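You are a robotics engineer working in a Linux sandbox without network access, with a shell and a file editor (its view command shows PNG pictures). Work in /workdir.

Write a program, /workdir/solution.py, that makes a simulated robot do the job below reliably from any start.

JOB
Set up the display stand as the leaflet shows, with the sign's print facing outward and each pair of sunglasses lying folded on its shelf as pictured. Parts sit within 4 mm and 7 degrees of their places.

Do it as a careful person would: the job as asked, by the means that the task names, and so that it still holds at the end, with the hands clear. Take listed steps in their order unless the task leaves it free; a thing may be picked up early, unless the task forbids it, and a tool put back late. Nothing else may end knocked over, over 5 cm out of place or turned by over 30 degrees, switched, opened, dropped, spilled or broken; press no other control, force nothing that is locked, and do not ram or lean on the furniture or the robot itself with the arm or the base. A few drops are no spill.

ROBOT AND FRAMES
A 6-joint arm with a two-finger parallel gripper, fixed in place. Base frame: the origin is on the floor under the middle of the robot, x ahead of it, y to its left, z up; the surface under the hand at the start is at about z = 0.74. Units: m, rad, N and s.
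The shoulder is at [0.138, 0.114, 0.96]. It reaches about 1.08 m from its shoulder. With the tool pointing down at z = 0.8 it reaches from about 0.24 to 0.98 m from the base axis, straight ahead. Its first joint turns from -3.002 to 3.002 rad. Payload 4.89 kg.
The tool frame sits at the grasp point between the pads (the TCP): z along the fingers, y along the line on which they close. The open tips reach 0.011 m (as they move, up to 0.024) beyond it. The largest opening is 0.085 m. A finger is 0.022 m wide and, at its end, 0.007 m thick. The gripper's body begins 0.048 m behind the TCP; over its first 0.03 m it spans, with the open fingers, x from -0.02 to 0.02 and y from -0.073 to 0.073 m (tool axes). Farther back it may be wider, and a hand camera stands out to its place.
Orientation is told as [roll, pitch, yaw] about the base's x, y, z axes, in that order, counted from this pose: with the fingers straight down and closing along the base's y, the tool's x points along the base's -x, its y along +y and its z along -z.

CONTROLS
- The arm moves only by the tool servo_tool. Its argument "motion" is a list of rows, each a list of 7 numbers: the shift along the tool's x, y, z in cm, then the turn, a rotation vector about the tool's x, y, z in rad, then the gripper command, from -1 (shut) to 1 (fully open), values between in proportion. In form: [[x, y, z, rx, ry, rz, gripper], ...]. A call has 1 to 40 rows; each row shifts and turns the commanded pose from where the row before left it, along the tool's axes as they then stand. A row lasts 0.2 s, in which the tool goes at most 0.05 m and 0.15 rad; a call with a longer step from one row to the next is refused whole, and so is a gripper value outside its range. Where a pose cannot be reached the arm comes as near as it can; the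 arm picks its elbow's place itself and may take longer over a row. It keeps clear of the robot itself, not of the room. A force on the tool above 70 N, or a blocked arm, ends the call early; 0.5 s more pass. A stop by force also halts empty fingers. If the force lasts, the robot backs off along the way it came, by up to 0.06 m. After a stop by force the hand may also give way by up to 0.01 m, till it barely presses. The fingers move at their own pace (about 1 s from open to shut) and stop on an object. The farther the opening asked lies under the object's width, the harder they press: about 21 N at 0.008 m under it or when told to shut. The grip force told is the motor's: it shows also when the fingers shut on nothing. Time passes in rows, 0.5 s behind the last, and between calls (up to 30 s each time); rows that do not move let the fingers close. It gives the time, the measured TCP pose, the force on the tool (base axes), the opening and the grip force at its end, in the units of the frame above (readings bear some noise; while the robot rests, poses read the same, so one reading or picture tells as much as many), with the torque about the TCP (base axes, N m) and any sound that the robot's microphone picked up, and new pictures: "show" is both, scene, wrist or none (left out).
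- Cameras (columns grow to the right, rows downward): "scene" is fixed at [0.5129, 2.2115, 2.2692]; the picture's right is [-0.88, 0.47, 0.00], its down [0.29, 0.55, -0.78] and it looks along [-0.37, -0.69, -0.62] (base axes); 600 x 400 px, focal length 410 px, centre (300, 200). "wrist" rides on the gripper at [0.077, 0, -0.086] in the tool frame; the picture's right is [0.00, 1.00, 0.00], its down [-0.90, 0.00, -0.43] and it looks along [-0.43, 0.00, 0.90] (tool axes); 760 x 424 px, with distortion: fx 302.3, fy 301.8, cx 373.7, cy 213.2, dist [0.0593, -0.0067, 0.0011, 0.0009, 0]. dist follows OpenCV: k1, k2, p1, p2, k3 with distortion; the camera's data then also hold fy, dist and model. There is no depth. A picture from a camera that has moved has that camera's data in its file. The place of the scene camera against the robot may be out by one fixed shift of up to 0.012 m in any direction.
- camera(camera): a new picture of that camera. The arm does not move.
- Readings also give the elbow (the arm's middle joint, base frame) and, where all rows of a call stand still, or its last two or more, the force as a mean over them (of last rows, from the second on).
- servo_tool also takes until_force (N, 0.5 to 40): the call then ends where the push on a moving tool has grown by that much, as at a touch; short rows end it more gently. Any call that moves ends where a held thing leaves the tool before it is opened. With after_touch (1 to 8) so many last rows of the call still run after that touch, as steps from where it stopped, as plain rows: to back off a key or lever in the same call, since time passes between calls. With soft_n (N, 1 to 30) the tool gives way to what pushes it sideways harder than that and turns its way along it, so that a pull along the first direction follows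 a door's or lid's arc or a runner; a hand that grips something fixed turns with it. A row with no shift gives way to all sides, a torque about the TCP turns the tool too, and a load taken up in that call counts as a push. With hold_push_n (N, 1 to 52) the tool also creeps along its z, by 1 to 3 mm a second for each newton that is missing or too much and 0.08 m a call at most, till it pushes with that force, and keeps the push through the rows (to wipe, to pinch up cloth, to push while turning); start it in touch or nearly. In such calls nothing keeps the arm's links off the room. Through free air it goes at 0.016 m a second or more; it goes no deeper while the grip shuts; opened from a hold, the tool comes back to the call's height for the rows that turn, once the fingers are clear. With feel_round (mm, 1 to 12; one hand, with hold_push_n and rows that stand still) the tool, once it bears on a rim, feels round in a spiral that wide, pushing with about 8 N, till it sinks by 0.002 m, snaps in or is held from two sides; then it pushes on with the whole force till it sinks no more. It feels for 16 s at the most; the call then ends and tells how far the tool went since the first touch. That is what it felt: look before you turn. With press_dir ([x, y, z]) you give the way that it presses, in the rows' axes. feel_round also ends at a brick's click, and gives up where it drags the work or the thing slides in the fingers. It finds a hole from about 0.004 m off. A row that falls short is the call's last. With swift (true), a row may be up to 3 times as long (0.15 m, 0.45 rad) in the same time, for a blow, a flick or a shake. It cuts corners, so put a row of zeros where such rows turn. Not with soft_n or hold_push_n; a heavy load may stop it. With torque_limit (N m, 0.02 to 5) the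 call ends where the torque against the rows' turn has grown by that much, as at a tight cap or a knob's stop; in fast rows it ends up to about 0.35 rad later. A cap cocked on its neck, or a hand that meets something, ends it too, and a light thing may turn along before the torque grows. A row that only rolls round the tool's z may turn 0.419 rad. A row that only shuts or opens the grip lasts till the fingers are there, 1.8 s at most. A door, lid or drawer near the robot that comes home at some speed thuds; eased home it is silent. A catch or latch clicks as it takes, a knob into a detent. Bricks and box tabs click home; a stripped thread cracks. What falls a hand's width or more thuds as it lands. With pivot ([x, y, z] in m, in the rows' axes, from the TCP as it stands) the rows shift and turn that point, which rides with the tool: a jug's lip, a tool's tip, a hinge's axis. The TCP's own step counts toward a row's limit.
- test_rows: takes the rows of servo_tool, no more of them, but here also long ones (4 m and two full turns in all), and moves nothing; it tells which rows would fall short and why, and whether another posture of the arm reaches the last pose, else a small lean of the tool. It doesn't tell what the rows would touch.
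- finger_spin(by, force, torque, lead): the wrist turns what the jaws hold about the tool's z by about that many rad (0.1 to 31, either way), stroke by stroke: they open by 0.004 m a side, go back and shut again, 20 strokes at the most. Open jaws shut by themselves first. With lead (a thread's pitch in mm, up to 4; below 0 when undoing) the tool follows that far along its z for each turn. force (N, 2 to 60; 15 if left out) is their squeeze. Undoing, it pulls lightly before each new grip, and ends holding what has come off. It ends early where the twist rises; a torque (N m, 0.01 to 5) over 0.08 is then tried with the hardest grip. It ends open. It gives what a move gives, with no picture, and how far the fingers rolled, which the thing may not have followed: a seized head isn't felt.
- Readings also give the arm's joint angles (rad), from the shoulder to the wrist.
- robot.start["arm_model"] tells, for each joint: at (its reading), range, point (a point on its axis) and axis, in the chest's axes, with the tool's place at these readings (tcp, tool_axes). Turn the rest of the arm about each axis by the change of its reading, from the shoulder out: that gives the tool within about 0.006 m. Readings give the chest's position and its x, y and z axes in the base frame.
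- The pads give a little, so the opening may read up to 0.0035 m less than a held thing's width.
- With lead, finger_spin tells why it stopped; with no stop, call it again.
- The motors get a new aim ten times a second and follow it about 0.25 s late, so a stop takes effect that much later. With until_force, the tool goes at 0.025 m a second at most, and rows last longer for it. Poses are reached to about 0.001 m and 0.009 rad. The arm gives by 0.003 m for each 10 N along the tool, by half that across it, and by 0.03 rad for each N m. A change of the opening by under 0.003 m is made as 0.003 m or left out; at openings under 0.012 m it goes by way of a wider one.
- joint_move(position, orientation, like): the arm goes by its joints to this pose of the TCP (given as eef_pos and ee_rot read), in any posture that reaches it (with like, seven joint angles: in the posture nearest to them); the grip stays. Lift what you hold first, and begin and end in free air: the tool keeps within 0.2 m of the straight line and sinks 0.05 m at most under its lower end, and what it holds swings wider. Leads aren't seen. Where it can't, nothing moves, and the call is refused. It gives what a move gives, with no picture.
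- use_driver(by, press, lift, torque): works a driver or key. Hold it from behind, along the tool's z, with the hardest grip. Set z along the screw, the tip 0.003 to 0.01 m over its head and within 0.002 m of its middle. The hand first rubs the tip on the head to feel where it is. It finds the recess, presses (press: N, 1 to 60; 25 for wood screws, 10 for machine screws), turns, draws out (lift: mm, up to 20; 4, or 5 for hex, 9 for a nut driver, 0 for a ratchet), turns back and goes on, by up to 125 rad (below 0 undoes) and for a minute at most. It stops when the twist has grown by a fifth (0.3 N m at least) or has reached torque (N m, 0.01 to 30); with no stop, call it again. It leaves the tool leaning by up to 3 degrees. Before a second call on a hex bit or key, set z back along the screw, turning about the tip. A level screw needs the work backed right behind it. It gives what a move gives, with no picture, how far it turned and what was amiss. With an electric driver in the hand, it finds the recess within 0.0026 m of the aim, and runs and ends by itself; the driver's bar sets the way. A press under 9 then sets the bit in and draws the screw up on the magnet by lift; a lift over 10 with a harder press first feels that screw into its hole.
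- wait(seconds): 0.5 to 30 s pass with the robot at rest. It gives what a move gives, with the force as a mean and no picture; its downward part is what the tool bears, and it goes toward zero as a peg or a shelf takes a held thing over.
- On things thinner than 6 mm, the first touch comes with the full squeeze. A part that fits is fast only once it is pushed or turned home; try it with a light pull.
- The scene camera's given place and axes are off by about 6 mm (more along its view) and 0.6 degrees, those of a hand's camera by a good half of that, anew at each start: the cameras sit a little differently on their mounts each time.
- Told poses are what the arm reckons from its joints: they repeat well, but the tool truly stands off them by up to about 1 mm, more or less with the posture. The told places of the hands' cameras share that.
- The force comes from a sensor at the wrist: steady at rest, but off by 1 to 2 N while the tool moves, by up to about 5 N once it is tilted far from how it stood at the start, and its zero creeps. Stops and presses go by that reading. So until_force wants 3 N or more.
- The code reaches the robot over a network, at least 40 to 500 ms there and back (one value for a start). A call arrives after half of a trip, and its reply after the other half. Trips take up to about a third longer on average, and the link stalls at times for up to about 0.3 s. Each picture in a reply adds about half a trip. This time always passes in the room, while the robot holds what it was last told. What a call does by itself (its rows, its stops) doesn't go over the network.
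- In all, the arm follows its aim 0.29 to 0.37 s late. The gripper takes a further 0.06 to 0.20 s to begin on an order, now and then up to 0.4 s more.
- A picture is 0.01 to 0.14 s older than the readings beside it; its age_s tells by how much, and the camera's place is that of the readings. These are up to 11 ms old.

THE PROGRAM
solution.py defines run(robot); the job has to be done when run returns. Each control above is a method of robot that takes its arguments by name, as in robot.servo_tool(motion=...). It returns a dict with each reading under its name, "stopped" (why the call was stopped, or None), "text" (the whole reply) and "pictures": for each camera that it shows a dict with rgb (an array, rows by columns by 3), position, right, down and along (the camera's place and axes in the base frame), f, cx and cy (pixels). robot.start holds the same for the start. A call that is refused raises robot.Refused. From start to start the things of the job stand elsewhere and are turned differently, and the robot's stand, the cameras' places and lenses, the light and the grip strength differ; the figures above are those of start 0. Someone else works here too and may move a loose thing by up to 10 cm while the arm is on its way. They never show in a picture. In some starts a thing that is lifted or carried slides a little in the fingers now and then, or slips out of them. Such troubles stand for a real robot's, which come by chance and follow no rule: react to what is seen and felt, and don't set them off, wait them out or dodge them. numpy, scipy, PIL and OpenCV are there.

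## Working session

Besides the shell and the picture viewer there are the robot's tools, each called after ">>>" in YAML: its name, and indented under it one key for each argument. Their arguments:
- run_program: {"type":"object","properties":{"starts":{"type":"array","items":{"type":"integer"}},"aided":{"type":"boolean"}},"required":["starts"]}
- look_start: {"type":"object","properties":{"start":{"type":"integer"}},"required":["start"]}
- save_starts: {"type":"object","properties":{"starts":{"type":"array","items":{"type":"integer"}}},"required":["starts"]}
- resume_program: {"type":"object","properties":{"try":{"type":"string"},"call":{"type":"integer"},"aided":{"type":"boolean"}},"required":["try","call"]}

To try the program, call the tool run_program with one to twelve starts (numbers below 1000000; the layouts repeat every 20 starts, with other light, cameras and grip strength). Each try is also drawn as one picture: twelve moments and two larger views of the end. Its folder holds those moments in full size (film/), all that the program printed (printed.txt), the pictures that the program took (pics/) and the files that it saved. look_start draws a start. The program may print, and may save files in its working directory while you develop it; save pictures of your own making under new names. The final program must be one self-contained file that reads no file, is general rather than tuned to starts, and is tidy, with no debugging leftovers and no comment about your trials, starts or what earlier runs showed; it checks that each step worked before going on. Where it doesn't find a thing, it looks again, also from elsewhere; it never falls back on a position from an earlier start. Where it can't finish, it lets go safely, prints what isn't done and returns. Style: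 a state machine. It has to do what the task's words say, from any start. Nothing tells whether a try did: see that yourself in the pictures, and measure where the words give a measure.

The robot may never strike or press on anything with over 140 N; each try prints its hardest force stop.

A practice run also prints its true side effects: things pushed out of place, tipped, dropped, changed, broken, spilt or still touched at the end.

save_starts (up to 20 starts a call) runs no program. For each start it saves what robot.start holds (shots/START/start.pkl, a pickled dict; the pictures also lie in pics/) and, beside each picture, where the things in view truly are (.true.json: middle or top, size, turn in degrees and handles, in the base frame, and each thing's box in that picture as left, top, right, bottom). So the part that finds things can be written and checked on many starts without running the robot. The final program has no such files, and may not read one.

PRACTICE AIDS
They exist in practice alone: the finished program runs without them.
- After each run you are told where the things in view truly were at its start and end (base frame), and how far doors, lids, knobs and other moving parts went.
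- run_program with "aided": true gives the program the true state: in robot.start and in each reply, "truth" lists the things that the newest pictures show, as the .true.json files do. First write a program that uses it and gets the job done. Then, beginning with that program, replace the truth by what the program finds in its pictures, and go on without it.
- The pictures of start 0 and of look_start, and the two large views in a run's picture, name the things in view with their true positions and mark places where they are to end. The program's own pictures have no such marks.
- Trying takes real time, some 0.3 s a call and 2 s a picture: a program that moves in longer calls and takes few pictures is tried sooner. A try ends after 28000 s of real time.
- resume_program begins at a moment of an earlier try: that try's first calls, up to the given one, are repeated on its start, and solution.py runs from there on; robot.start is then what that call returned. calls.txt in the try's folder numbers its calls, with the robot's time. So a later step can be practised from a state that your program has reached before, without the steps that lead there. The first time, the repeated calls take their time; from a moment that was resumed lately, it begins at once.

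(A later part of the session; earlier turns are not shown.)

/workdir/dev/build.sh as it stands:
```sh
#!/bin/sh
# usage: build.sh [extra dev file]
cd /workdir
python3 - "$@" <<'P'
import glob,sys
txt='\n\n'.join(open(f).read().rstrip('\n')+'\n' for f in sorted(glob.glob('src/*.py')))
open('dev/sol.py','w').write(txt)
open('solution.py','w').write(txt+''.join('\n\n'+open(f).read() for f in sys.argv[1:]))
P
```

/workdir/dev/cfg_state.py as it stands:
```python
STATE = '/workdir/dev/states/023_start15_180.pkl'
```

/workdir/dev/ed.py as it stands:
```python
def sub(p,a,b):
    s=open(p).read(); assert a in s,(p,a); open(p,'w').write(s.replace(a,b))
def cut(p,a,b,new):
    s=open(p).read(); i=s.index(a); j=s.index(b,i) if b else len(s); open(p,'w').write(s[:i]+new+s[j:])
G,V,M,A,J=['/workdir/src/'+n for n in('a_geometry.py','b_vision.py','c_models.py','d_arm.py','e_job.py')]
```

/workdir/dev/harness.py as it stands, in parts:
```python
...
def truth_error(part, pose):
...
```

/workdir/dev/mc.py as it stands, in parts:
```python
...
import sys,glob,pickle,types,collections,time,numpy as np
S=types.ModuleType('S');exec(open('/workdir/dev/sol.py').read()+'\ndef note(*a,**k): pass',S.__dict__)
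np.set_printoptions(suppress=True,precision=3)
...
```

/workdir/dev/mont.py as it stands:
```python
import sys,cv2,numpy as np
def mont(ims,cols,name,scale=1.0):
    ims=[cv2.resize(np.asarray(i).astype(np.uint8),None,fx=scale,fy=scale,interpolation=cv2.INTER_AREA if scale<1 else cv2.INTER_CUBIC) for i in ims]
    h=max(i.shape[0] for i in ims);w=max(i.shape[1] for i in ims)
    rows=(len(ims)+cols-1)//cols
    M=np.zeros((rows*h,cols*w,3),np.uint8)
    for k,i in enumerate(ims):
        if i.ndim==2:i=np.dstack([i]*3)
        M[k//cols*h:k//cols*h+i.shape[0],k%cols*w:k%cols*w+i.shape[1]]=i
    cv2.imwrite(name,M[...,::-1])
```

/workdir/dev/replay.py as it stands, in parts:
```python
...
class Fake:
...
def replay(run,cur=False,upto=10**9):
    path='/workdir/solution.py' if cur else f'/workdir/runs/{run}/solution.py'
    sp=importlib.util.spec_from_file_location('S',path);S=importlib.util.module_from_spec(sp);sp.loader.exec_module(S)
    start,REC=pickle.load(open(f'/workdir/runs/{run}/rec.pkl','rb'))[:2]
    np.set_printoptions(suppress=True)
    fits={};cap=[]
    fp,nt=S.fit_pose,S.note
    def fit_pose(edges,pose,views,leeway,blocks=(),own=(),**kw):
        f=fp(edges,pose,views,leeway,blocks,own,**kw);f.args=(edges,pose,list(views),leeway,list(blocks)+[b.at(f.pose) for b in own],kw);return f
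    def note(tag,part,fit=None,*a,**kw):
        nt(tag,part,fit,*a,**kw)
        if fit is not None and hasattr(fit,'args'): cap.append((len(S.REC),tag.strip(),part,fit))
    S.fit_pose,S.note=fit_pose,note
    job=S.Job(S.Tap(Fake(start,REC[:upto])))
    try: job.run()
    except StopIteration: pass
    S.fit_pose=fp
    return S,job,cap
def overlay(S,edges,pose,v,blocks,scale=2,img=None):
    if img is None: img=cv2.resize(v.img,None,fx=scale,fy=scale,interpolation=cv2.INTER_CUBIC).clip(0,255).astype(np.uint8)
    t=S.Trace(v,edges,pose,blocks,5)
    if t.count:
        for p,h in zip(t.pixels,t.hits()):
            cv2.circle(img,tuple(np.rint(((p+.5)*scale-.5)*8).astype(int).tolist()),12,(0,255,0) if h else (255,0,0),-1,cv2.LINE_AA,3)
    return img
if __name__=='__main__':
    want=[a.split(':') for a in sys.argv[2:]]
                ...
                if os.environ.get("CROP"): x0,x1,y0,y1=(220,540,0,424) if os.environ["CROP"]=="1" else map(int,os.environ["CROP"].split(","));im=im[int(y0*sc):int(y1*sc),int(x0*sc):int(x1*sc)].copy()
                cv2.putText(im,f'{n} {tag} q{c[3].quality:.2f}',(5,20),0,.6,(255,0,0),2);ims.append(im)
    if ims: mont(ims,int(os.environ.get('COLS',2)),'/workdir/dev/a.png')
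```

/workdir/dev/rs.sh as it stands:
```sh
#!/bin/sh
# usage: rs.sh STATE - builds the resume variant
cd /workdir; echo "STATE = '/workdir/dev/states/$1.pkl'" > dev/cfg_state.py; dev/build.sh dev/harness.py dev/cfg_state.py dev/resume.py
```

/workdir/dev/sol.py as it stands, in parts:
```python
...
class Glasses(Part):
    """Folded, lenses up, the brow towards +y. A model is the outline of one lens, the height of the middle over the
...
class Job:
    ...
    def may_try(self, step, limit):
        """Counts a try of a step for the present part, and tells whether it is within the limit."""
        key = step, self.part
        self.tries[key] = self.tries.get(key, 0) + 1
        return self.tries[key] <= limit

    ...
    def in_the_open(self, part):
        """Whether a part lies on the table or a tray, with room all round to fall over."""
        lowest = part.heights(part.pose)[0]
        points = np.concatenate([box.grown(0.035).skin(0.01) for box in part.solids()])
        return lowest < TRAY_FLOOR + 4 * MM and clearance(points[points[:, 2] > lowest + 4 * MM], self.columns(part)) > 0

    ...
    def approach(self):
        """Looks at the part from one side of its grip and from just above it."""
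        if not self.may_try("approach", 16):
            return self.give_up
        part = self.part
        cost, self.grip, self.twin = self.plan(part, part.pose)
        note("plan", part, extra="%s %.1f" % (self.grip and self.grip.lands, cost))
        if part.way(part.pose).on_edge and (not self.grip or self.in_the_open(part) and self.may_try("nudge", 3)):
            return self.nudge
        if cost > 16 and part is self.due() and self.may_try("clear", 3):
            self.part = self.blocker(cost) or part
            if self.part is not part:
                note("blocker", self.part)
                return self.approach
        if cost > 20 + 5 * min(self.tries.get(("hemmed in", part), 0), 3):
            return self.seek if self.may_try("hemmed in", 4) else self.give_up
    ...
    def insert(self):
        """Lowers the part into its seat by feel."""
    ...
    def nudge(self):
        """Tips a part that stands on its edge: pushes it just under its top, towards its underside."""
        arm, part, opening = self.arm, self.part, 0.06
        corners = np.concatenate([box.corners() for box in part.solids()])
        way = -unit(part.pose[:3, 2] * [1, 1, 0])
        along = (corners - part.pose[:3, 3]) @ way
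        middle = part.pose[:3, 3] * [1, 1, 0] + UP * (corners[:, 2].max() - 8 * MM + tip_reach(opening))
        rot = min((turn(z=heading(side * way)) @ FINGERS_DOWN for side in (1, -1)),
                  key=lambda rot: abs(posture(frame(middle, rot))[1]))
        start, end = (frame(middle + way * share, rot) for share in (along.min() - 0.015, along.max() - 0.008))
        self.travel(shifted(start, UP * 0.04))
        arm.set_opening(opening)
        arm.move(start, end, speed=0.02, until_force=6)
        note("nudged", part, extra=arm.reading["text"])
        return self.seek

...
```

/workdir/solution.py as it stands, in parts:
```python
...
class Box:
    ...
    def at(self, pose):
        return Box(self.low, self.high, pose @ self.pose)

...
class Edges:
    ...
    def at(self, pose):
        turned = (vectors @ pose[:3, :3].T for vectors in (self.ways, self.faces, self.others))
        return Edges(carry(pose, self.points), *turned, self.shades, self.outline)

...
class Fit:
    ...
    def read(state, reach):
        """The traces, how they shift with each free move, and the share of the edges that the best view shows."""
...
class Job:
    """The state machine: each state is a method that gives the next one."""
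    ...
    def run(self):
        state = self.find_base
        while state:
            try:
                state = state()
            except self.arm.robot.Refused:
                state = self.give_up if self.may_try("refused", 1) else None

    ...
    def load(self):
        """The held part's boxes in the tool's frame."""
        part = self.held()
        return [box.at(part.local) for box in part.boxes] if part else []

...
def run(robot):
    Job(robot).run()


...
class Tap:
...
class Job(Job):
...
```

```bash
cd /workdir; cut -c1-190 runs/027_start15/log.txt
```

```text
  0 calibrated
 10 stand      base     q0.81 s0.52 d[-0.2  0.6 -0. ] r[0.  0.  0.1] E[-0.4 -0.1  0.1] 0 t0 
 10 found      yellow su q1.00 s0.99 at [ 0.2921 -0.4379  0.7603] yaw -45.3 E[-0.  -0.2  0.2] 1 t83 merit 0.74 slant 84
 10 plan       yellow su -88 6.2
 13 near       yellow su q0.90 s1.00 d[-0.   0.1  0.1] r[ 0.3 -0.1 -0. ] E[-0.1 -0.3  0.3] 1 t83 
 15 near       yellow su q0.84 s1.00 d[-0.1  0.   0.9] r[-0.  -0.3  0. ] E[-0.2 -1.2  0.3] 1 t83 
 17 between    yellow su q0.79 s1.00 d[-0.  0.  0.] r[-0.2 -0.5 -0.1] E[-0.3 -1.2  0.3] 1 t83 
 18 gripped    yellow su (0.0043, 30.5, [-0.9, -0.1, 0.7])
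 20 landing    yellow su (array([0.739, 0.072, 0.761]), -88, 1)
 23 landed     yellow su (np.float64(1.9), [0.1, -0.2, 1.3])
 35 found      yellow su q0.95 s1.00 at [0.7396 0.0683 0.76  ] yaw -13.9 E[-0.5  0.   0.1] 0 t83 merit 0.64 slant 84
 35 plan       yellow su -88 6.0
 38 nudged     yellow su 
 48 found      yellow su q1.00 s0.99 at [0.7412 0.0699 0.7596] yaw -14.7 E[ 0.2  0.4 -0.1] 0 t83 merit 0.68 slant 84
 48 plan       yellow su -88 6.0
 51 nudged     yellow su 
 61 found      yellow su q1.00 s0.99 at [0.7428 0.0721 0.7599] yaw -16.0 E[-0.2  0.1  0. ] 0 t83 merit 0.69 slant 84
 61 plan       yellow su -88 6.0
 64 nudged     yellow su 
 74 found      yellow su q1.00 s0.99 at [0.7447 0.0746 0.7597] yaw -17.1 E[ 0.8  0.2 -0.2] -0 t83 merit 0.69 slant 84
 74 plan       yellow su -88 6.0
 77 near       yellow su q0.94 s1.00 d[-0.3  0.5  0.1] r[ 0.9 -0.   0.1] E[0.4 0.1 0.2] 0 t83 
 79 near       yellow su q0.84 s1.00 d[-0.1 -0.1  1.6] r[-0.  -0.7 -0. ] E[ 0.3 -1.5  0.2] -0 t83 
 81 between    yellow su q0.82 s1.00 d[-0.  -0.   0.3] r[ 0.1 -0.2  0. ] E[ 0.3 -1.7  0.2] -0 t83 
 82 gripped    yellow su (0.0043, 30.5, [-0.5, -0.5, 1.5])
 84 landing    yellow su (array([0.739, 0.072, 0.761]), -88, 1)
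 86 landed     yellow su (np.float64(1.8), [-0.9, -0.2, 1.7])
 98 found      yellow su q0.99 s1.00 at [0.7388 0.0693 0.7602] yaw -13.6 E[-0.3 -0.2  0.2] 0 t83 merit 0.67 slant 84
 98 plan       yellow su -88 6.0
101 near       yellow su q0.90 s1.00 d[-0.   0.4 -0.1] r[ 0.7  0.  -0. ] E[-0.4 -0.   0.6] 0 t83 
103 near       yellow su q0.79 s1.00 d[-0.1  0.   0.7] r[ 0.  -0.9 -0. ] E[-0.5 -0.7  0.7] 0 t83 
105 between    yellow su q0.75 s1.00 d[-0.  -0.   0.5] r[0.3 0.3 0. ] E[-0.5 -1.2  0.7] 0 t83 
106 gripped    yellow su (0.0043, 30.6, [-0.6, -0.3, 2.0])
108 landing    yellow su (array([0.739, 0.072, 0.761]), -88, 1)
110 landed     yellow su (np.float64(1.2), [-0.5, -0.5, 1.5])
122 found      yellow su q0.95 s1.00 at [0.7389 0.0686 0.7606] yaw -14.1 E[ 0.  -0.6 -0.4] -0 t83 merit 0.62 slant 84
122 plan       yellow su -88 6.0
125 near       yellow su q0.89 s1.00 d[ 0.   0.3 -0.3] r[ 0.7  0.  -0. ] E[-0.  -0.3 -0.1] -0 t83 
127 near       yellow su q0.78 s1.00 d[-0.1  0.   0.8] r[-0.1 -1.1 -0.1] E[-0.2 -1.1 -0. ] -0 t83 
129 between    yellow su q0.75 s1.00 d[-0.  -0.   0.3] r[ 0.1 -0.1 -0. ] E[-0.2 -1.4 -0. ] -0 t83 
130 gripped    yellow su (0.0043, 30.8, [0.0, -0.5, 1.7])
132 landing    yellow su (array([0.739, 0.072, 0.761]), -88, 1)
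134 landed     yellow su (np.float64(1.2), [-0.4, -0.3, 1.3])
146 found      yellow su q0.96 s1.00 at [0.7384 0.0686 0.7599] yaw -14.1 E[ 0.4  0.  -0.3] -0 t83 merit 0.59 slant 84
146 plan       yellow su -88 6.0
149 near       yellow su q0.89 s1.00 d[ 0.1  0.2 -0.1] r[ 0.7 -0.3  0. ] E[ 0.5  0.2 -0. ] -0 t83 
151 near       yellow su q0.81 s1.00 d[-0.1  0.   0.8] r[-0.  -0.7 -0. ] E[ 0.4 -0.6  0. ] -0 t83 
153 between    yellow su q0.77 s1.00 d[-0.  0. -0.] r[ 0.1 -0.1 -0. ] E[ 0.3 -0.6  0.1] -0 t83 
154 gripped    yellow su (0.0043, 30.5, [-0.3, -0.3, 2.1])
156 landing    yellow su (array([0.739, 0.072, 0.761]), -88, 1)
158 landed     yellow su (np.float64(0.6), [-0.7, -0.5, 1.2])
170 found      yellow su q0.98 s1.00 at [0.7385 0.069  0.7598] yaw -14.0 E[0.5 0.2 0.1] 0 t83 merit 0.59 slant 84
170 plan       yellow su -88 6.0
173 near       yellow su q0.88 s1.00 d[-0.2  0.  -0. ] r[ 0.6 -0.  -0. ] E[0.3 0.2 0.1] 0 t83 
175 near       yellow su q0.73 s1.00 d[-0.2 -0.1  2.4] r[ 0.  -0.4 -0. ] E[ 0.1 -2.2  0.2] 0 t83 
177 between    yellow su q0.76 s1.00 d[-0.  -0.   0.2] r[-0.  -0.3 -0. ] E[ 0.1 -2.4  0.2] -0 t83 
178 gripped    yellow su (0.0043, 30.6, [-0.3, -0.3, 1.7])
180 landing    yellow su (array([0.739, 0.072, 0.761]), -88, 1)
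182 landed     yellow su (np.float64(2.5), [-0.8, -0.4, 1.3])
194 found      yellow su q0.93 s1.00 at [0.7384 0.0696 0.76  ] yaw -13.9 E[0.2 0.1 0.6] 0 t83 merit 0.53 slant 84
194 plan       yellow su -88 6.0
197 near       yellow su q0.88 s1.00 d[ 0.2  0.2 -0. ] r[ 0.5 -0.   0.1] E[0.4 0.1 0.9] 0 t83 
199 near       yellow su q0.81 s1.00 d[-0.1 -0.   0.7] r[-0.1 -1.  -0. ] E[ 0.2 -0.6  0.9] 0 t83 
201 between    yellow su q0.79 s1.00 d[-0. -0.  0.] r[ 0.2  0.2 -0. ] E[ 0.2 -0.6  0.9] 0 t83 
202 gripped    yellow su (0.0043, 30.0, [-0.4, -0.3, 1.6])
204 landing    yellow su (array([0.739, 0.072, 0.761]), -88, 1)
206 landed     yellow su (np.float64(0.9), [-0.5, -0.6, 1.3])
218 found      yellow su q0.95 s1.00 at [0.7385 0.0686 0.7604] yaw -14.4 E[-0.4 -0.5 -0.4] -0 t83 merit 0.55 slant 84
218 plan       yellow su -88 6.0
221 near       yellow su q0.88 s1.00 d[ 0.4  0.1 -0.2] r[ 0.8 -0.1  0.1] E[ 0.  -0.3 -0.3] -0 t83 
223 near       yellow su q0.82 s1.00 d[-0.1  0.   0.6] r[-0.1 -0.8 -0. ] E[-0.1 -0.8 -0.2] -0 t83 
225 between    yellow su q0.75 s1.00 d[-0.  -0.   0.5] r[0.1 0.1 0. ] E[-0.1 -1.4 -0.2] -0 t83 
226 plan       yellow su -88 6.0
228 near       yellow su q0.87 s0.72 d[-0.   0.3 -0.1] r[-0.4 -0.2  0.2] E[-0.2 -0.8  0.1] -0 t83 
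230 near       yellow su q0.80 s0.72 d[-0.5 -0.   1.3] r[ 0.1 -0.8 -0. ] E[-0.7 -2.1  0.1] -0 t83 
232 between    yellow su q0.77 s0.72 d[ 0.2 -0.1 -0.5] r[ 0.1 -0.3 -0.1] E[-0.5 -1.6  0. ] -0 t83 
233 gripped    yellow su (0.0043, 29.8, [-0.5, -0.5, 1.2])
235 landing    yellow su (array([0.739, 0.072, 0.761]), -88, 1)
237 landed     yellow su (np.float64(0.5), [-0.7, -0.7, 1.8])
249 found      yellow su q0.90 s0.99 at [0.7391 0.0685 0.7605] yaw -26.1 E[ 0.3 -0.5 -0.3] -0 t83 merit 0.48 slant 84
249 plan       yellow su -88 6.0
252 near       yellow su q0.86 s1.00 d[ 0.5  0.3 -0.2] r[ 0.8 -0.   0.2] E[ 0.6 -0.3  0.2] 0 t83 
254 near       yellow su q0.74 s1.00 d[-0.1  0.   0.4] r[-0.2 -0.6  0. ] E[ 0.6 -0.7  0.2] 0 t83 
256 between    yellow su q0.71 s1.00 d[ 0.  -0.  -0.1] r[ 0.  -0.1 -0. ] E[ 0.6 -0.5  0.2] 0 t83 
257 plan       yellow su -88 6.0
259 near       yellow su q0.81 s0.72 d[-0.1 -0.2  0.1] r[-0.4  0.   0.3] E[ 0.5 -0.8 -0. ] 0 t83 
261 near       yellow su q0.77 s0.72 d[-1.2  0.2  2.9] r[ 0.1 -0.9 -0.1] E[-0.6 -3.7 -0. ] 0 t83 
263 between    yellow su q0.74 s0.72 d[-0.  -0.  -0.1] r[-0.  -0.2 -0.1] E[-0.6 -3.6 -0.1] 0 t83 
264 plan       yellow su -88 13.1
266 near       yellow su q0.88 s0.94 d[ 1.2 -0.4 -0.8] r[-1.  -0.7 -0.1] E[ 0.7 -2.9  0. ] 0 t83 
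268 near       yellow su q0.85 s0.94 d[-0.2  0.  -2.1] r[ 1.   1.3 -0.3] E[ 0.4 -0.9 -0.3] -0 t83 
270 between    yellow su q0.80 s0.94 d[ 0.  -0.  -0.1] r[0.  0.1 0. ] E[ 0.4 -0.7 -0.3] -0 t83 
271 gripped    yellow su (0.0043, 29.7, [-1.6, 0.1, 4.5])
273 landing    yellow su (array([0.739, 0.072, 0.761]), -88, 1)
275 landed     yellow su (np.float64(0.3), [-0.5, 0.5, 0.2])
277 GAVE UP
```

```bash
cd /workdir && python3 - <<'P'
import sys; sys.path.insert(0,'dev')
from ed import *
sub(J,"(along.min() - 0.015, along.max() - 0.008))","(along.min() - 0.018, along.max() + 0.012))")
sub(J,'(not self.grip or self.in_the_open(part) and self.may_try("nudge", 3))','(not self.grip or self.in_the_open(part))')
P
dev/rs.sh 023_start15_180
```

```text
(no output)
```

>>> resume_program:
  try: "023_start15"
  call: 180
  aided: true

```text
start 15: the program ran to its end; ended at 1053 s after 287 calls; force stops 0; side effects: none; picture: runs/028_start15/film.png
truly, at the start (base frame, m): walnut display base middle [0.383, -0.364, 0.754], turned -47.0 degrees; short brass post middle [0.615, -0.05, 0.77], turned -133.0 degrees; white display shelf middle [0.53, -0.142, 0.756], turned -133.0 degrees; yellow sunglasses middle [0.283, -0.611, 0.763], turned -133.0 degrees; medium brass post middle [0.676, -0.106, 0.787], turned -133.0 degrees; white display shelf middle [0.591, -0.198, 0.756], turned -133.0 degrees; teal sunglasses middle [0.224, -0.554, 0.765], turned -134.0 degrees; tall brass post middle [0.737, -0.163, 0.805], turned -133.0 degrees; white display shelf middle [0.652, -0.254, 0.756], turned -133.0 degrees; post tray middle [0.612, -0.176, 0.751], turned -133.0 degrees
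truly, at the end (base frame, m): walnut display base middle [0.384, -0.364, 0.754], turned -47.0 degrees; white display shelf middle [0.309, -0.358, 0.794], turned 135.0 degrees; yellow sunglasses middle [0.741, 0.074, 0.744], turned -41.0 degrees; white display shelf middle [0.425, -0.403, 0.829], turned 133.0 degrees; tall brass post middle [0.387, -0.284, 0.808], turned -137.0 degrees; white display shelf middle [0.388, -0.283, 0.864], turned 133.0 degrees; yellow sunglasses outer arm middle [0.741, 0.069, 0.762], turned to 0.8 degrees (shut 0.0, open 86.0); yellow sunglasses inner arm middle [0.735, 0.071, 0.758], turned to -0.0 degrees (shut 0.0, open 86.0); post tray middle [0.612, -0.176, 0.751], turned -133.0 degrees; brown sample box right front ear middle [0.63, -0.169, 0.531], turned to -0.0 degrees (shut 90.0, open 0.0)
truly, parts that move: yellow sunglasses inner arm turns from 0 (shut) to 86 (open) degrees: 0 at the start, 0 to 0 on the way, -0 at the end; yellow sunglasses outer arm turns from 0 (shut) to 86 (open) degrees: 0.8 at the start, 0.2 to 2.1 on the way, 0.8 at the end; pink sunglasses outer arm turns from 0 (shut) to 86 (open) degrees: 0.7 at the start, 0.7 to 0.7 on the way, 0.7 at the end; teal sunglasses inner arm turns from 0 (shut) to 86 (open) degrees: -0 at the start, -0 to -0 on the way, -0 at the end; teal sunglasses outer arm turns from 0 (shut) to 86 (open) degrees: -0 at the start, -0 to -0 on the way, -0 at the end; pink sunglasses inner arm turns from 0 (shut) to 86 (open) degrees: -0 at the start, -0 to -0 on the way, -0 at the end; brown sample box right front ear turns from 90 (shut) to 0 (open) degrees: -0 at the start, -0 to -0 on the way, -0 at the end; brown sample box right side turns from 90 (shut) to 0 (open) degrees: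 0 at the start, 0 to 0 on the way, 0 at the end
```

```bash
cd /workdir && cut -c1-170 runs/028_start15/log.txt | tail -n +9 | head -40; dev/rs.sh 023_start12_348
```

```text
 20 landing    yellow su (array([0.739, 0.072, 0.761]), -88, 1)
 21 !! stopped in row 40: the held thing left the tool; the commanded pose is now the measured one 
 33 found      yellow su q0.99 s0.77 at [0.7259 0.14   0.7435] yaw -21.7 E[0.2 0.7 0.8] 0 t161 merit 0.74 slant 157
 33 plan       yellow su 161 9.0
 36 near       yellow su q1.00 s0.55 d[ 0.1 -0.2  0. ] r[ 0.2 -0.4 -0.2] E[0.4 0.8 0.8] 0 t161 
 38 near       yellow su q1.00 s0.55 d[-0.1  0.1  0.4] r[-0.  -0.4 -0.1] E[0.3 1.  0.5] 0 t161 
 40 between    yellow su q1.00 s0.55 d[ 0.1  0.1 -0.3] r[ 0.2 -0.1 -0.1] E[0.3 0.8 0.7] -0 t161 
 41 gripped    yellow su (0.0064, 32.9, [-0.5, 0.2, 2.3])
 43 landing    yellow su (array([0.739, 0.072, 0.745]), 161, 1)
 45 landed     yellow su (np.float64(-0.3), [-1.1, -0.5, 1.9])
 57 found      yellow su q0.95 s0.75 at [0.7422 0.078  0.7439] yaw -30.3 E[-0.2  1.2  0.6] 1 t161 merit 0.70 slant 156
 57 plan       yellow su 161 6.1
 60 near       yellow su q0.97 s0.58 d[ 0.3  0.2 -0.3] r[ 0.9 -1.4  0.1] E[-0.1  0.7  0.7] 1 t161 
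 62 near       yellow su q0.96 s0.59 d[-0.1 -0.  -0.4] r[ 2.8 -1.3 -0.1] E[-0.2  0.7  1. ] 1 t161 
 64 between    yellow su q0.95 s0.59 d[ 0.1 -0.  -0.2] r[-0.   0.  -0.1] E[-0.1  0.7  1.2] 1 t161 
 65 gripped    yellow su (0.0064, 32.6, [-0.1, 0.4, 1.4])
 67 landing    yellow su (array([0.739, 0.072, 0.745]), 161, 1)
 69 landed     yellow su (np.float64(-1.6), [-0.3, 0.3, 0.6])
 81 found      yellow su q0.96 s0.75 at [0.7394 0.0751 0.7436] yaw -34.3 E[-0.   0.8  0.8] -0 t161 merit 0.70 slant 157
 81 plan       yellow su 161 6.1
 84 near       yellow su q0.95 s0.67 d[ 0.3  0.  -0.1] r[ 0.5 -1.6  0.1] E[0.2 0.7 0.8] -0 t161 
 86 near       yellow su q0.97 s0.67 d[-0.3  0.2  0.1] r[ 3.1 -1.2 -0. ] E[-0.1  0.7  0.7] -0 t161 
 88 between    yellow su q0.97 s0.67 d[ 0.1  0.  -0.1] r[-0.  0. -0.] E[-0.1  0.6  0.7] -0 t161 
 89 gripped    yellow su (0.0064, 33.2, [-0.2, 0.4, 1.0])
 91 landing    yellow su (array([0.739, 0.072, 0.745]), 161, 1)
 93 landed     yellow su (np.float64(-1.2), [-0.7, 0.4, 1.0])
105 found      yellow su q0.97 s0.75 at [0.7403 0.073  0.7429] yaw -41.6 E[0.2 0.7 1.4] 0 t161 merit 0.74 slant 157
105 plan       yellow su 161 6.1
108 near       yellow su q0.95 s0.69 d[-0.2  0.3  0.3] r[ 0.5 -1.4  0.1] E[-0.1  0.7  1.2] 0 t161 
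110 near       yellow su q0.98 s0.69 d[0.1 0.  0.4] r[ 2.8 -1.6  0. ] E[-0.1  0.9  0.7] 0 t161 
112 between    yellow su q0.96 s0.69 d[ 0.  -0.  -0.2] r[-0.  0. -0.] E[-0.   0.8  0.9] 0 t161 
113 gripped    yellow su (0.0064, 32.1, [-0.1, 0.4, 0.3])
115 landing    yellow su (array([0.739, 0.072, 0.745]), 161, 1)
117 landed     yellow su (np.float64(-1.0), [-0.4, 0.0, 1.1])
129 found      yellow su q0.97 s0.75 at [0.7399 0.073  0.7436] yaw -41.7 E[0.6 0.6 0.7] 0 t161 merit 0.70 slant 156
129 plan       yellow su 161 6.1
132 near       yellow su q0.95 s0.69 d[ 0.2  0.3 -0. ] r[ 0.3 -1.4 -0.1] E[0.5 0.3 0.6] 0 t161 
134 near       yellow su q0.99 s0.69 d[-0.  -0.1 -0.2] r[ 2.9 -1.9  0. ] E[0.5 0.3 0.8] 0 t161 
136 between    yellow su q0.97 s0.69 d[-0.  -0.1 -0.1] r[-0.  0.  0.] E[0.6 0.3 0.9] 0 t161 
137 gripped    yellow su (0.0064, 32.9, [-0.6, 0.3, 0.9])
```

>>> resume_program:
  try: "023_start12"
  call: 348
  aided: true

```text
start 12: the program ran to its end; ended at 954 s after 65 calls; force stops 0; side effects: none; picture: runs/029_start12/film.png
truly, at the start (base frame, m): walnut display base middle [0.521, -0.24, 0.754], turned -31.0 degrees; white display shelf middle [0.605, 0.003, 0.756], turned -135.0 degrees; yellow sunglasses middle [0.344, -0.484, 0.763], turned -140.0 degrees; medium brass post middle [0.752, 0.033, 0.787], turned -135.0 degrees; white display shelf middle [0.664, -0.056, 0.756], turned -135.0 degrees; teal sunglasses middle [0.293, -0.42, 0.765], turned -141.0 degrees; tall brass post middle [0.811, -0.026, 0.805], turned -135.0 degrees; white display shelf middle [0.723, -0.115, 0.756], turned -135.0 degrees; pink sunglasses middle [0.239, -0.356, 0.763], turned -140.0 degrees; black name sign middle [0.198,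 -0.497, 0.776], turned 129.0 degrees; pink sunglasses inner arm middle [0.249, -0.361, 0.752], turned to -0.0 degrees (shut 0.0, open 86.0); sample tray middle [0.269, -0.439, 0.749], turned -141.0 degrees; teal sunglasses outer arm middle [0.293, -0.433, 0.748], turned to -0.0 degrees (shut 0.0, open 86.0); teal sunglasses inner arm middle [0.305, -0.423, 0.752], turned to -0.0 degrees (shut 0.0, open 86.0); yellow sunglasses inner arm middle [0.354, -0.49, 0.752], turned to -0.0 degrees (shut 0.0, open 86.0); yellow sunglasses outer arm middle [0.348, -0.494, 0.748], turned to 0.7 degrees (shut 0.0, open 86.0)
truly, at the end (base frame, m): walnut display base middle [0.524, -0.24, 0.754], turned -31.0 degrees; white display shelf middle [0.463, -0.26, 0.803], turned 149.0 degrees; yellow sunglasses middle [0.493, -0.282, 0.811], turned -16.0 degrees; white display shelf middle [0.574, -0.266, 0.829], turned -33.0 degrees; teal sunglasses middle [0.559, -0.403, 0.762], turned -146.0 degrees; tall brass post middle [0.506, -0.162, 0.808], turned -121.0 degrees; white display shelf middle [0.506, -0.162, 0.864], turned 149.0 degrees; pink sunglasses middle [0.24, -0.356, 0.763], turned -140.0 degrees; black name sign middle [0.549, -0.327, 0.779], turned -31.0 degrees; post tray middle [0.685, -0.035, 0.751], turned -135.0 degrees
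truly, parts that move: pink sunglasses inner arm turns from 0 (shut) to 86 (open) degrees: -0 at the start, -0 to -0 on the way, -0 at the end; teal sunglasses outer arm turns from 0 (shut) to 86 (open) degrees: -0 at the start, -0 to 0.1 on the way, -0 at the end; teal sunglasses inner arm turns from 0 (shut) to 86 (open) degrees: -0 at the start, -0 to 0.1 on the way, 0 at the end; yellow sunglasses inner arm turns from 0 (shut) to 86 (open) degrees: -0 at the start, -0 to 0.1 on the way, -0 at the end; yellow sunglasses outer arm turns from 0 (shut) to 86 (open) degrees: 0.7 at the start, -0 to 1 on the way, 0.8 at the end; pink sunglasses outer arm turns from 0 (shut) to 86 (open) degrees: 0.7 at the start, 0.7 to 0.7 on the way, 0.7 at the end
```

```bash
cd /workdir && cut -c1-170 runs/029_start12/log.txt | head -50
```

```text
  0 calibrated
 10 stand      base     q0.53 s0.53 d[-0.2 -0.  -0. ] r[ 0.  0. -0.] E[ 0.5  0.1 -0.6] -0 t0 
 10 found      teal sung q0.65 s0.97 at [ 0.5597 -0.4022  0.7635] yaw -146.0 E[-1.  -1.5 -0.4] -0 t92 merit 0.48 slant 91
 10 plan       teal sung -88 6.3
 13 near       teal sung q0.36 s0.69 d[-1.7 -1.9  0.1] r[-2.6 -1.8  1.2] E[ 1.5 -1.6  0.3] 1 t92 
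 23 stand      base     q0.54 s0.42 d[-0.1  0.2 -0.1] r[0.  0.  0.1] E[ 0.3  0.2 -0.7] -0 t0 
 37 stand      base     q0.62 s0.60 d[ 0.3 -0.3  0.1] r[ 0.   0.  -0.1] E[ 0.7  0.  -0.6] -0 t0 
 51 stand      base     q0.62 s0.60 d[ 0.2  0.1 -0. ] r[0. 0. 0.] E[ 0.8  0.2 -0.6] -0 t0 
 65 stand      base     q0.62 s0.60 d[-0.5  0.2  0.1] r[ 0.  0. -0.] E[ 0.3  0.2 -0.5] -0 t0 
 65 GAVE UP
```

```bash
cd /workdir; cat > dev/rreplay.py <<'P'
"""rreplay.py RUN call:tag.. - like replay.py, for resumed runs; CUR=1 uses the present solution.py"""
import sys,os,pickle,types,numpy as np,cv2
from replay import Fake,overlay
from mont import mont
def replay(run,cur,upto=10**9):
    S=types.ModuleType('S');exec(open('/workdir/solution.py' if cur else f'/workdir/runs/{run}/solution.py').read(),S.__dict__)
    start,REC=pickle.load(open(f'/workdir/runs/{run}/rec.pkl','rb'))[:2];np.set_printoptions(suppress=True);cap=[]
    fp,nt=S.fit_pose,S.note
    def fit_pose(edges,pose,views,leeway,blocks=(),own=(),**kw):
        f=fp(edges,pose,views,leeway,blocks,own,**kw);f.args=(edges,pose,list(views),leeway,list(blocks)+[b.at(f.pose) for b in own],kw);return f
    def note(tag,part,fit=None,*a,**kw):
        nt(tag,part,fit,*a,**kw)
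        if fit is not None and hasattr(fit,'args'): cap.append((len(S.REC),tag.strip(),part,fit))
    S.fit_pose,S.note=fit_pose,note
    job=S.Job(S.Tap(Fake(start,REC[:upto])))
    try: job.run()
    except StopIteration: pass
    S.fit_pose=fp
    return S,job,cap
if __name__=='__main__':
    want=[a.split(':') for a in sys.argv[2:]]
    S,job,cap=replay(sys.argv[1],os.environ.get('CUR'),max([int(w[0]) for w in want]) if want else 10**9)
    if not want: print('\n'.join(S.LOG))
    ims=[];sc=float(os.environ.get('SC',1.25))
    for n,tag in want:
        for c in cap:
            if c[0]==int(n) and c[1]==tag:
                e,p,views,l,b,kw=c[3].args
                im=overlay(S,e,c[3].pose,views[-1],b,sc);cv2.putText(im,f'{n} {tag} q{c[3].quality:.2f}',(5,20),0,.6,(255,0,0),2);ims.append(im)
    if ims: mont(ims,int(os.environ.get('COLS',2)),'/workdir/dev/a.png')
P
SC=1.6 COLS=1 python3 dev/rreplay.py 029_start12 13:near
```

```text
(no output)
```

View /workdir/dev/a.png

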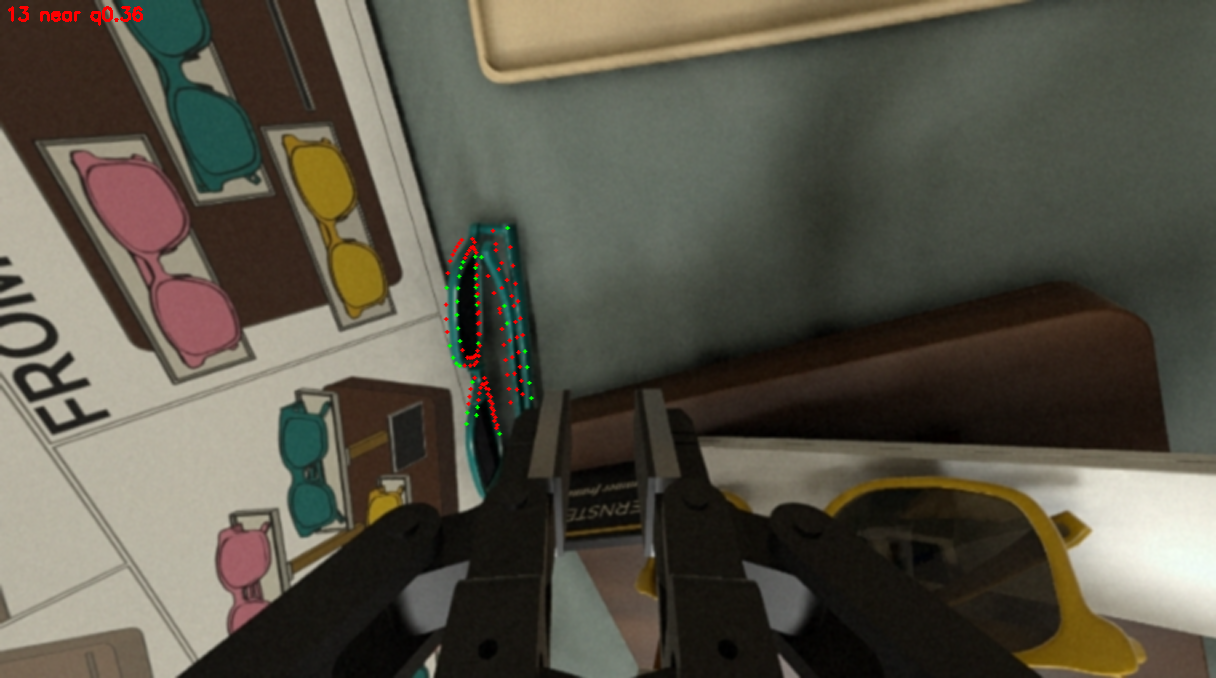

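```bash
cd /workdir && cat > dev/t_edge2.py <<'P'
from rreplay import *
S,job,cap=replay('029_start12',False,23)
N=types.ModuleType('N');exec(open('/workdir/dev/sol.py').read(),N.__dict__)
fits=[c for c in cap if 'teal' in c[2].name]
S.REC[:]=job.arm.robot.robot.REC[:13]
for sh in [(-0.8,0.45,0.45,0),(-0.8,0.45,0.45,-.3),(-0.8,0.45,0.45,-.7),(0,0,0,-1)]:
  for bend,width in [((35,6.5),8),((35,6.5),6.5),((35,9),6.5)]:
    N.Glasses.SHADES['teal']=sh;m=list(N.Glasses.BOLD);m[3:]=bend,width;g=N.Glasses(None,'teal',m);out=[]
    for n,tag,part,fit in fits:
        e,p,views,l,bl,kw=fit.args
        f=N.fit_pose(g.falls[-1].edges,p,views,l,bl,**kw);out.append('%s q%.2f %s'%(tag,f.quality,S.truth_error(part,f.pose)))
    print(sh,bend,width,*out)
P
python3 dev/t_edge2.py
cat > dev/t_teal.py <<'P'
from replay import *
import types,re
N=types.ModuleType('N');exec(open('/workdir/dev/sol.py').read(),N.__dict__)
for run in sys.argv[1:]:
    S,job,cap=replay(run,False,235);RR=job.arm.robot.robot.REC
    for n,tag,part,fit in cap:
        if 'teal' not in part.name or tag=='wide': continue
        e,p,views,l,bl,kw=fit.args;S.REC[:]=RR[:n];out=[]
        for sh in [(-0.8,0.45,0.45,0),(-0.8,0.45,0.45,-.3),(0,0,0,-1)]:
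            N.Glasses.SHADES['teal']=sh;f=N.fit_pose(N.Glasses(None,'teal',N.Glasses.BOLD).edges,p,views,l,bl,**kw);out.append('q%.2f %-27s'%(f.quality,S.truth_error(part,f.pose)))
        print(run[-2:],'%3d %-8s'%(n,tag),*out)
P
(python3 dev/t_teal.py 026_start33 > /tmp/l1.txt & python3 dev/t_teal.py 026_start36 > /tmp/l2.txt; wait); cat /tmp/l1.txt /tmp/l2.txt
```

```text
(-0.8, 0.45, 0.45, 0) (35, 6.5) 8 found q0.46  E[-1.  -1.5 -0.4] -0 t92 near q0.25  E[ 1.2 -1.6  0.7] 1 t92
(-0.8, 0.45, 0.45, 0) (35, 6.5) 6.5 found q0.45  E[-1.  -1.5 -0.4] 0 t92 near q0.26  E[ 1.8 -1.6 -0. ] 1 t92
(-0.8, 0.45, 0.45, 0) (35, 9) 6.5 found q0.47  E[-1.  -1.5 -0.2] 0 t92 near q0.31  E[ 1.6 -1.6  0.1] 1 t92
(-0.8, 0.45, 0.45, -0.3) (35, 6.5) 8 found q0.58  E[-1.2 -0.9 -0.4] -0 t92 near q0.35  E[ 2.  -1.7 -0.8] 1 t92
(-0.8, 0.45, 0.45, -0.3) (35, 6.5) 6.5 found q0.57  E[-1.1 -0.9 -0.3] -0 t92 near q0.36  E[ 1.3 -1.6 -0.6] 2 t92
(-0.8, 0.45, 0.45, -0.3) (35, 9) 6.5 found q0.57  E[-1.  -1.1 -0.3] -0 t92 near q0.34  E[ 1.3 -1.6 -0.3] 2 t92
(-0.8, 0.45, 0.45, -0.7) (35, 6.5) 8 found q0.63  E[-1.3 -0.6 -0.4] -0 t92 near q0.40  E[ 2.3 -1.7 -0.9] 1 t92
(-0.8, 0.45, 0.45, -0.7) (35, 6.5) 6.5 found q0.62  E[-1.1 -0.5 -0.3] -0 t92 near q0.41  E[ 1.7 -1.7 -0.7] 1 t92
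(-0.8, 0.45, 0.45, -0.7) (35, 9) 6.5 found q0.60  E[-1.1 -0.7 -0.2] -0 t92 near q0.40  E[ 0.7 -1.6 -0.4] 1 t92
(0, 0, 0, -1) (35, 6.5) 8 found q0.63  E[-1.5 -0.2 -0.3] -1 t92 near q0.42  E[-1.1 -1.7 -0.6] 1 t92
(0, 0, 0, -1) (35, 6.5) 6.5 found q0.64  E[-1.4 -0.1 -0.2] -0 t92 near q0.47  E[-1.6 -1.6 -0.4] 1 t92
(0, 0, 0, -1) (35, 9) 6.5 found q0.58  E[-1.2  0.  -0.1] -0 t92 near q0.48  E[-1.6 -1.6 -0. ] 1 t92
33  27 found    q0.91  E[-0.4  0.5 -1. ] 1 t0     q0.56  E[ 0.1  0.6 -0.8] 1 t0     q0.45  E[ 1.5 -0.3 -1. ] 2 t0    
33 188 near     q1.00  E[-0.1  0.4 -1.1] 0 t0     q1.00  E[ 0.1  0.6 -1.3] -0 t0    q0.80  E[ 1.   0.8 -1.1] -1 t0   
33 190 near     q0.94  E[-0.   0.3 -0.3] 0 t0     q0.81  E[-0.1  0.4 -0.6] 0 t0     q0.73  E[ 0.5  0.7 -1.4] -0 t0   
33 192 between  q0.88  E[-0.1  0.4 -0.4] 0 t0     q0.77  E[-0.2  0.5 -0.5] 0 t0     q0.61  E[-0.6  0.9 -1.2] -0 t0   
33 196 held     q0.72  E[1.  0.2 0.5] 0 t0        q0.72  E[1.1 0.5 0.6] -0 t0       q0.78  E[0.6 0.4 0.4] -1 t0      
33 198 held     q0.80  E[ 1.  -0.1 -0. ] 0 t3     q0.83  E[ 0.7 -0.  -0.3] -0 t3    q0.67  E[1.6 0.3 1.4] -0 t3      
33 203 placed   q1.00  E[-0.2 -0.3 -1.3] -1 t0    q0.84  E[-0.5 -0.3 -1.9] -1 t0    q0.83  E[-1.4 -0.7 -4.6] -0 t0   
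33 230 final    q0.99  E[ 0.1 -0.4 -1.3] -0 t0    q0.83  E[ 0.2 -0.5 -1.4] -1 t0    q0.56  E[-1.3 -1.4 -1.4] -0 t0   
36  27 found    q0.63  E[ 0.3  0.6 -0.3] 1 t0     q0.44  E[ 1.5  0.5 -0.4] 3 t0     q0.43  E[ 2.7 -2.1 -0.3] 0 t0    
36 187 near     q0.98  E[-0.5  0.  -0.4] -0 t0    q0.95  E[-0.6  0.4 -0.6] -1 t0    q0.80  E[ 0.8  0.5 -0.2] -1 t0   
36 189 near     q0.97  E[-0.2 -0.5  0.8] -0 t0    q0.76  E[-0.6 -0.2  0.4] -1 t0    q0.66  E[ 1.5 -0.1  1.3] -1 t0   
36 191 between  q0.95  E[-0.2 -0.5  0.9] -0 t0    q0.75  E[-0.5 -0.4  0.7] -0 t0    q0.58  E[-0.9 -0.1  0.4] -1 t0   
36 195 held     q0.71  E[ 0.7 -0.5  2.2] -0 t0    q0.82  E[ 0.3 -0.5  2. ] -0 t0    q0.77  E[1.  0.2 2.7] -2 t0      
36 197 held     q0.72  E[ 1.2 -0.5  1.9] -1 t1    q0.69  E[0.5 0.3 1.5] -1 t1       q0.67  E[ 1.  -0.3  2.4] -2 t1   
36 202 placed   q0.98  E[ 0.2 -0.  -0.3] -0 t0    q0.81  E[ 0.1 -0.  -0.5] -0 t0    q0.78  E[-0.9 -0.2 -2.6] 0 t0    
36 229 final    q0.97  E[ 0.3 -0.1 -0.5] -0 t0    q0.71  E[ 0.2 -0.1 -0.5] -0 t0    q0.50  E[ 0.2  1.9 -0.5] -0 t0   
```

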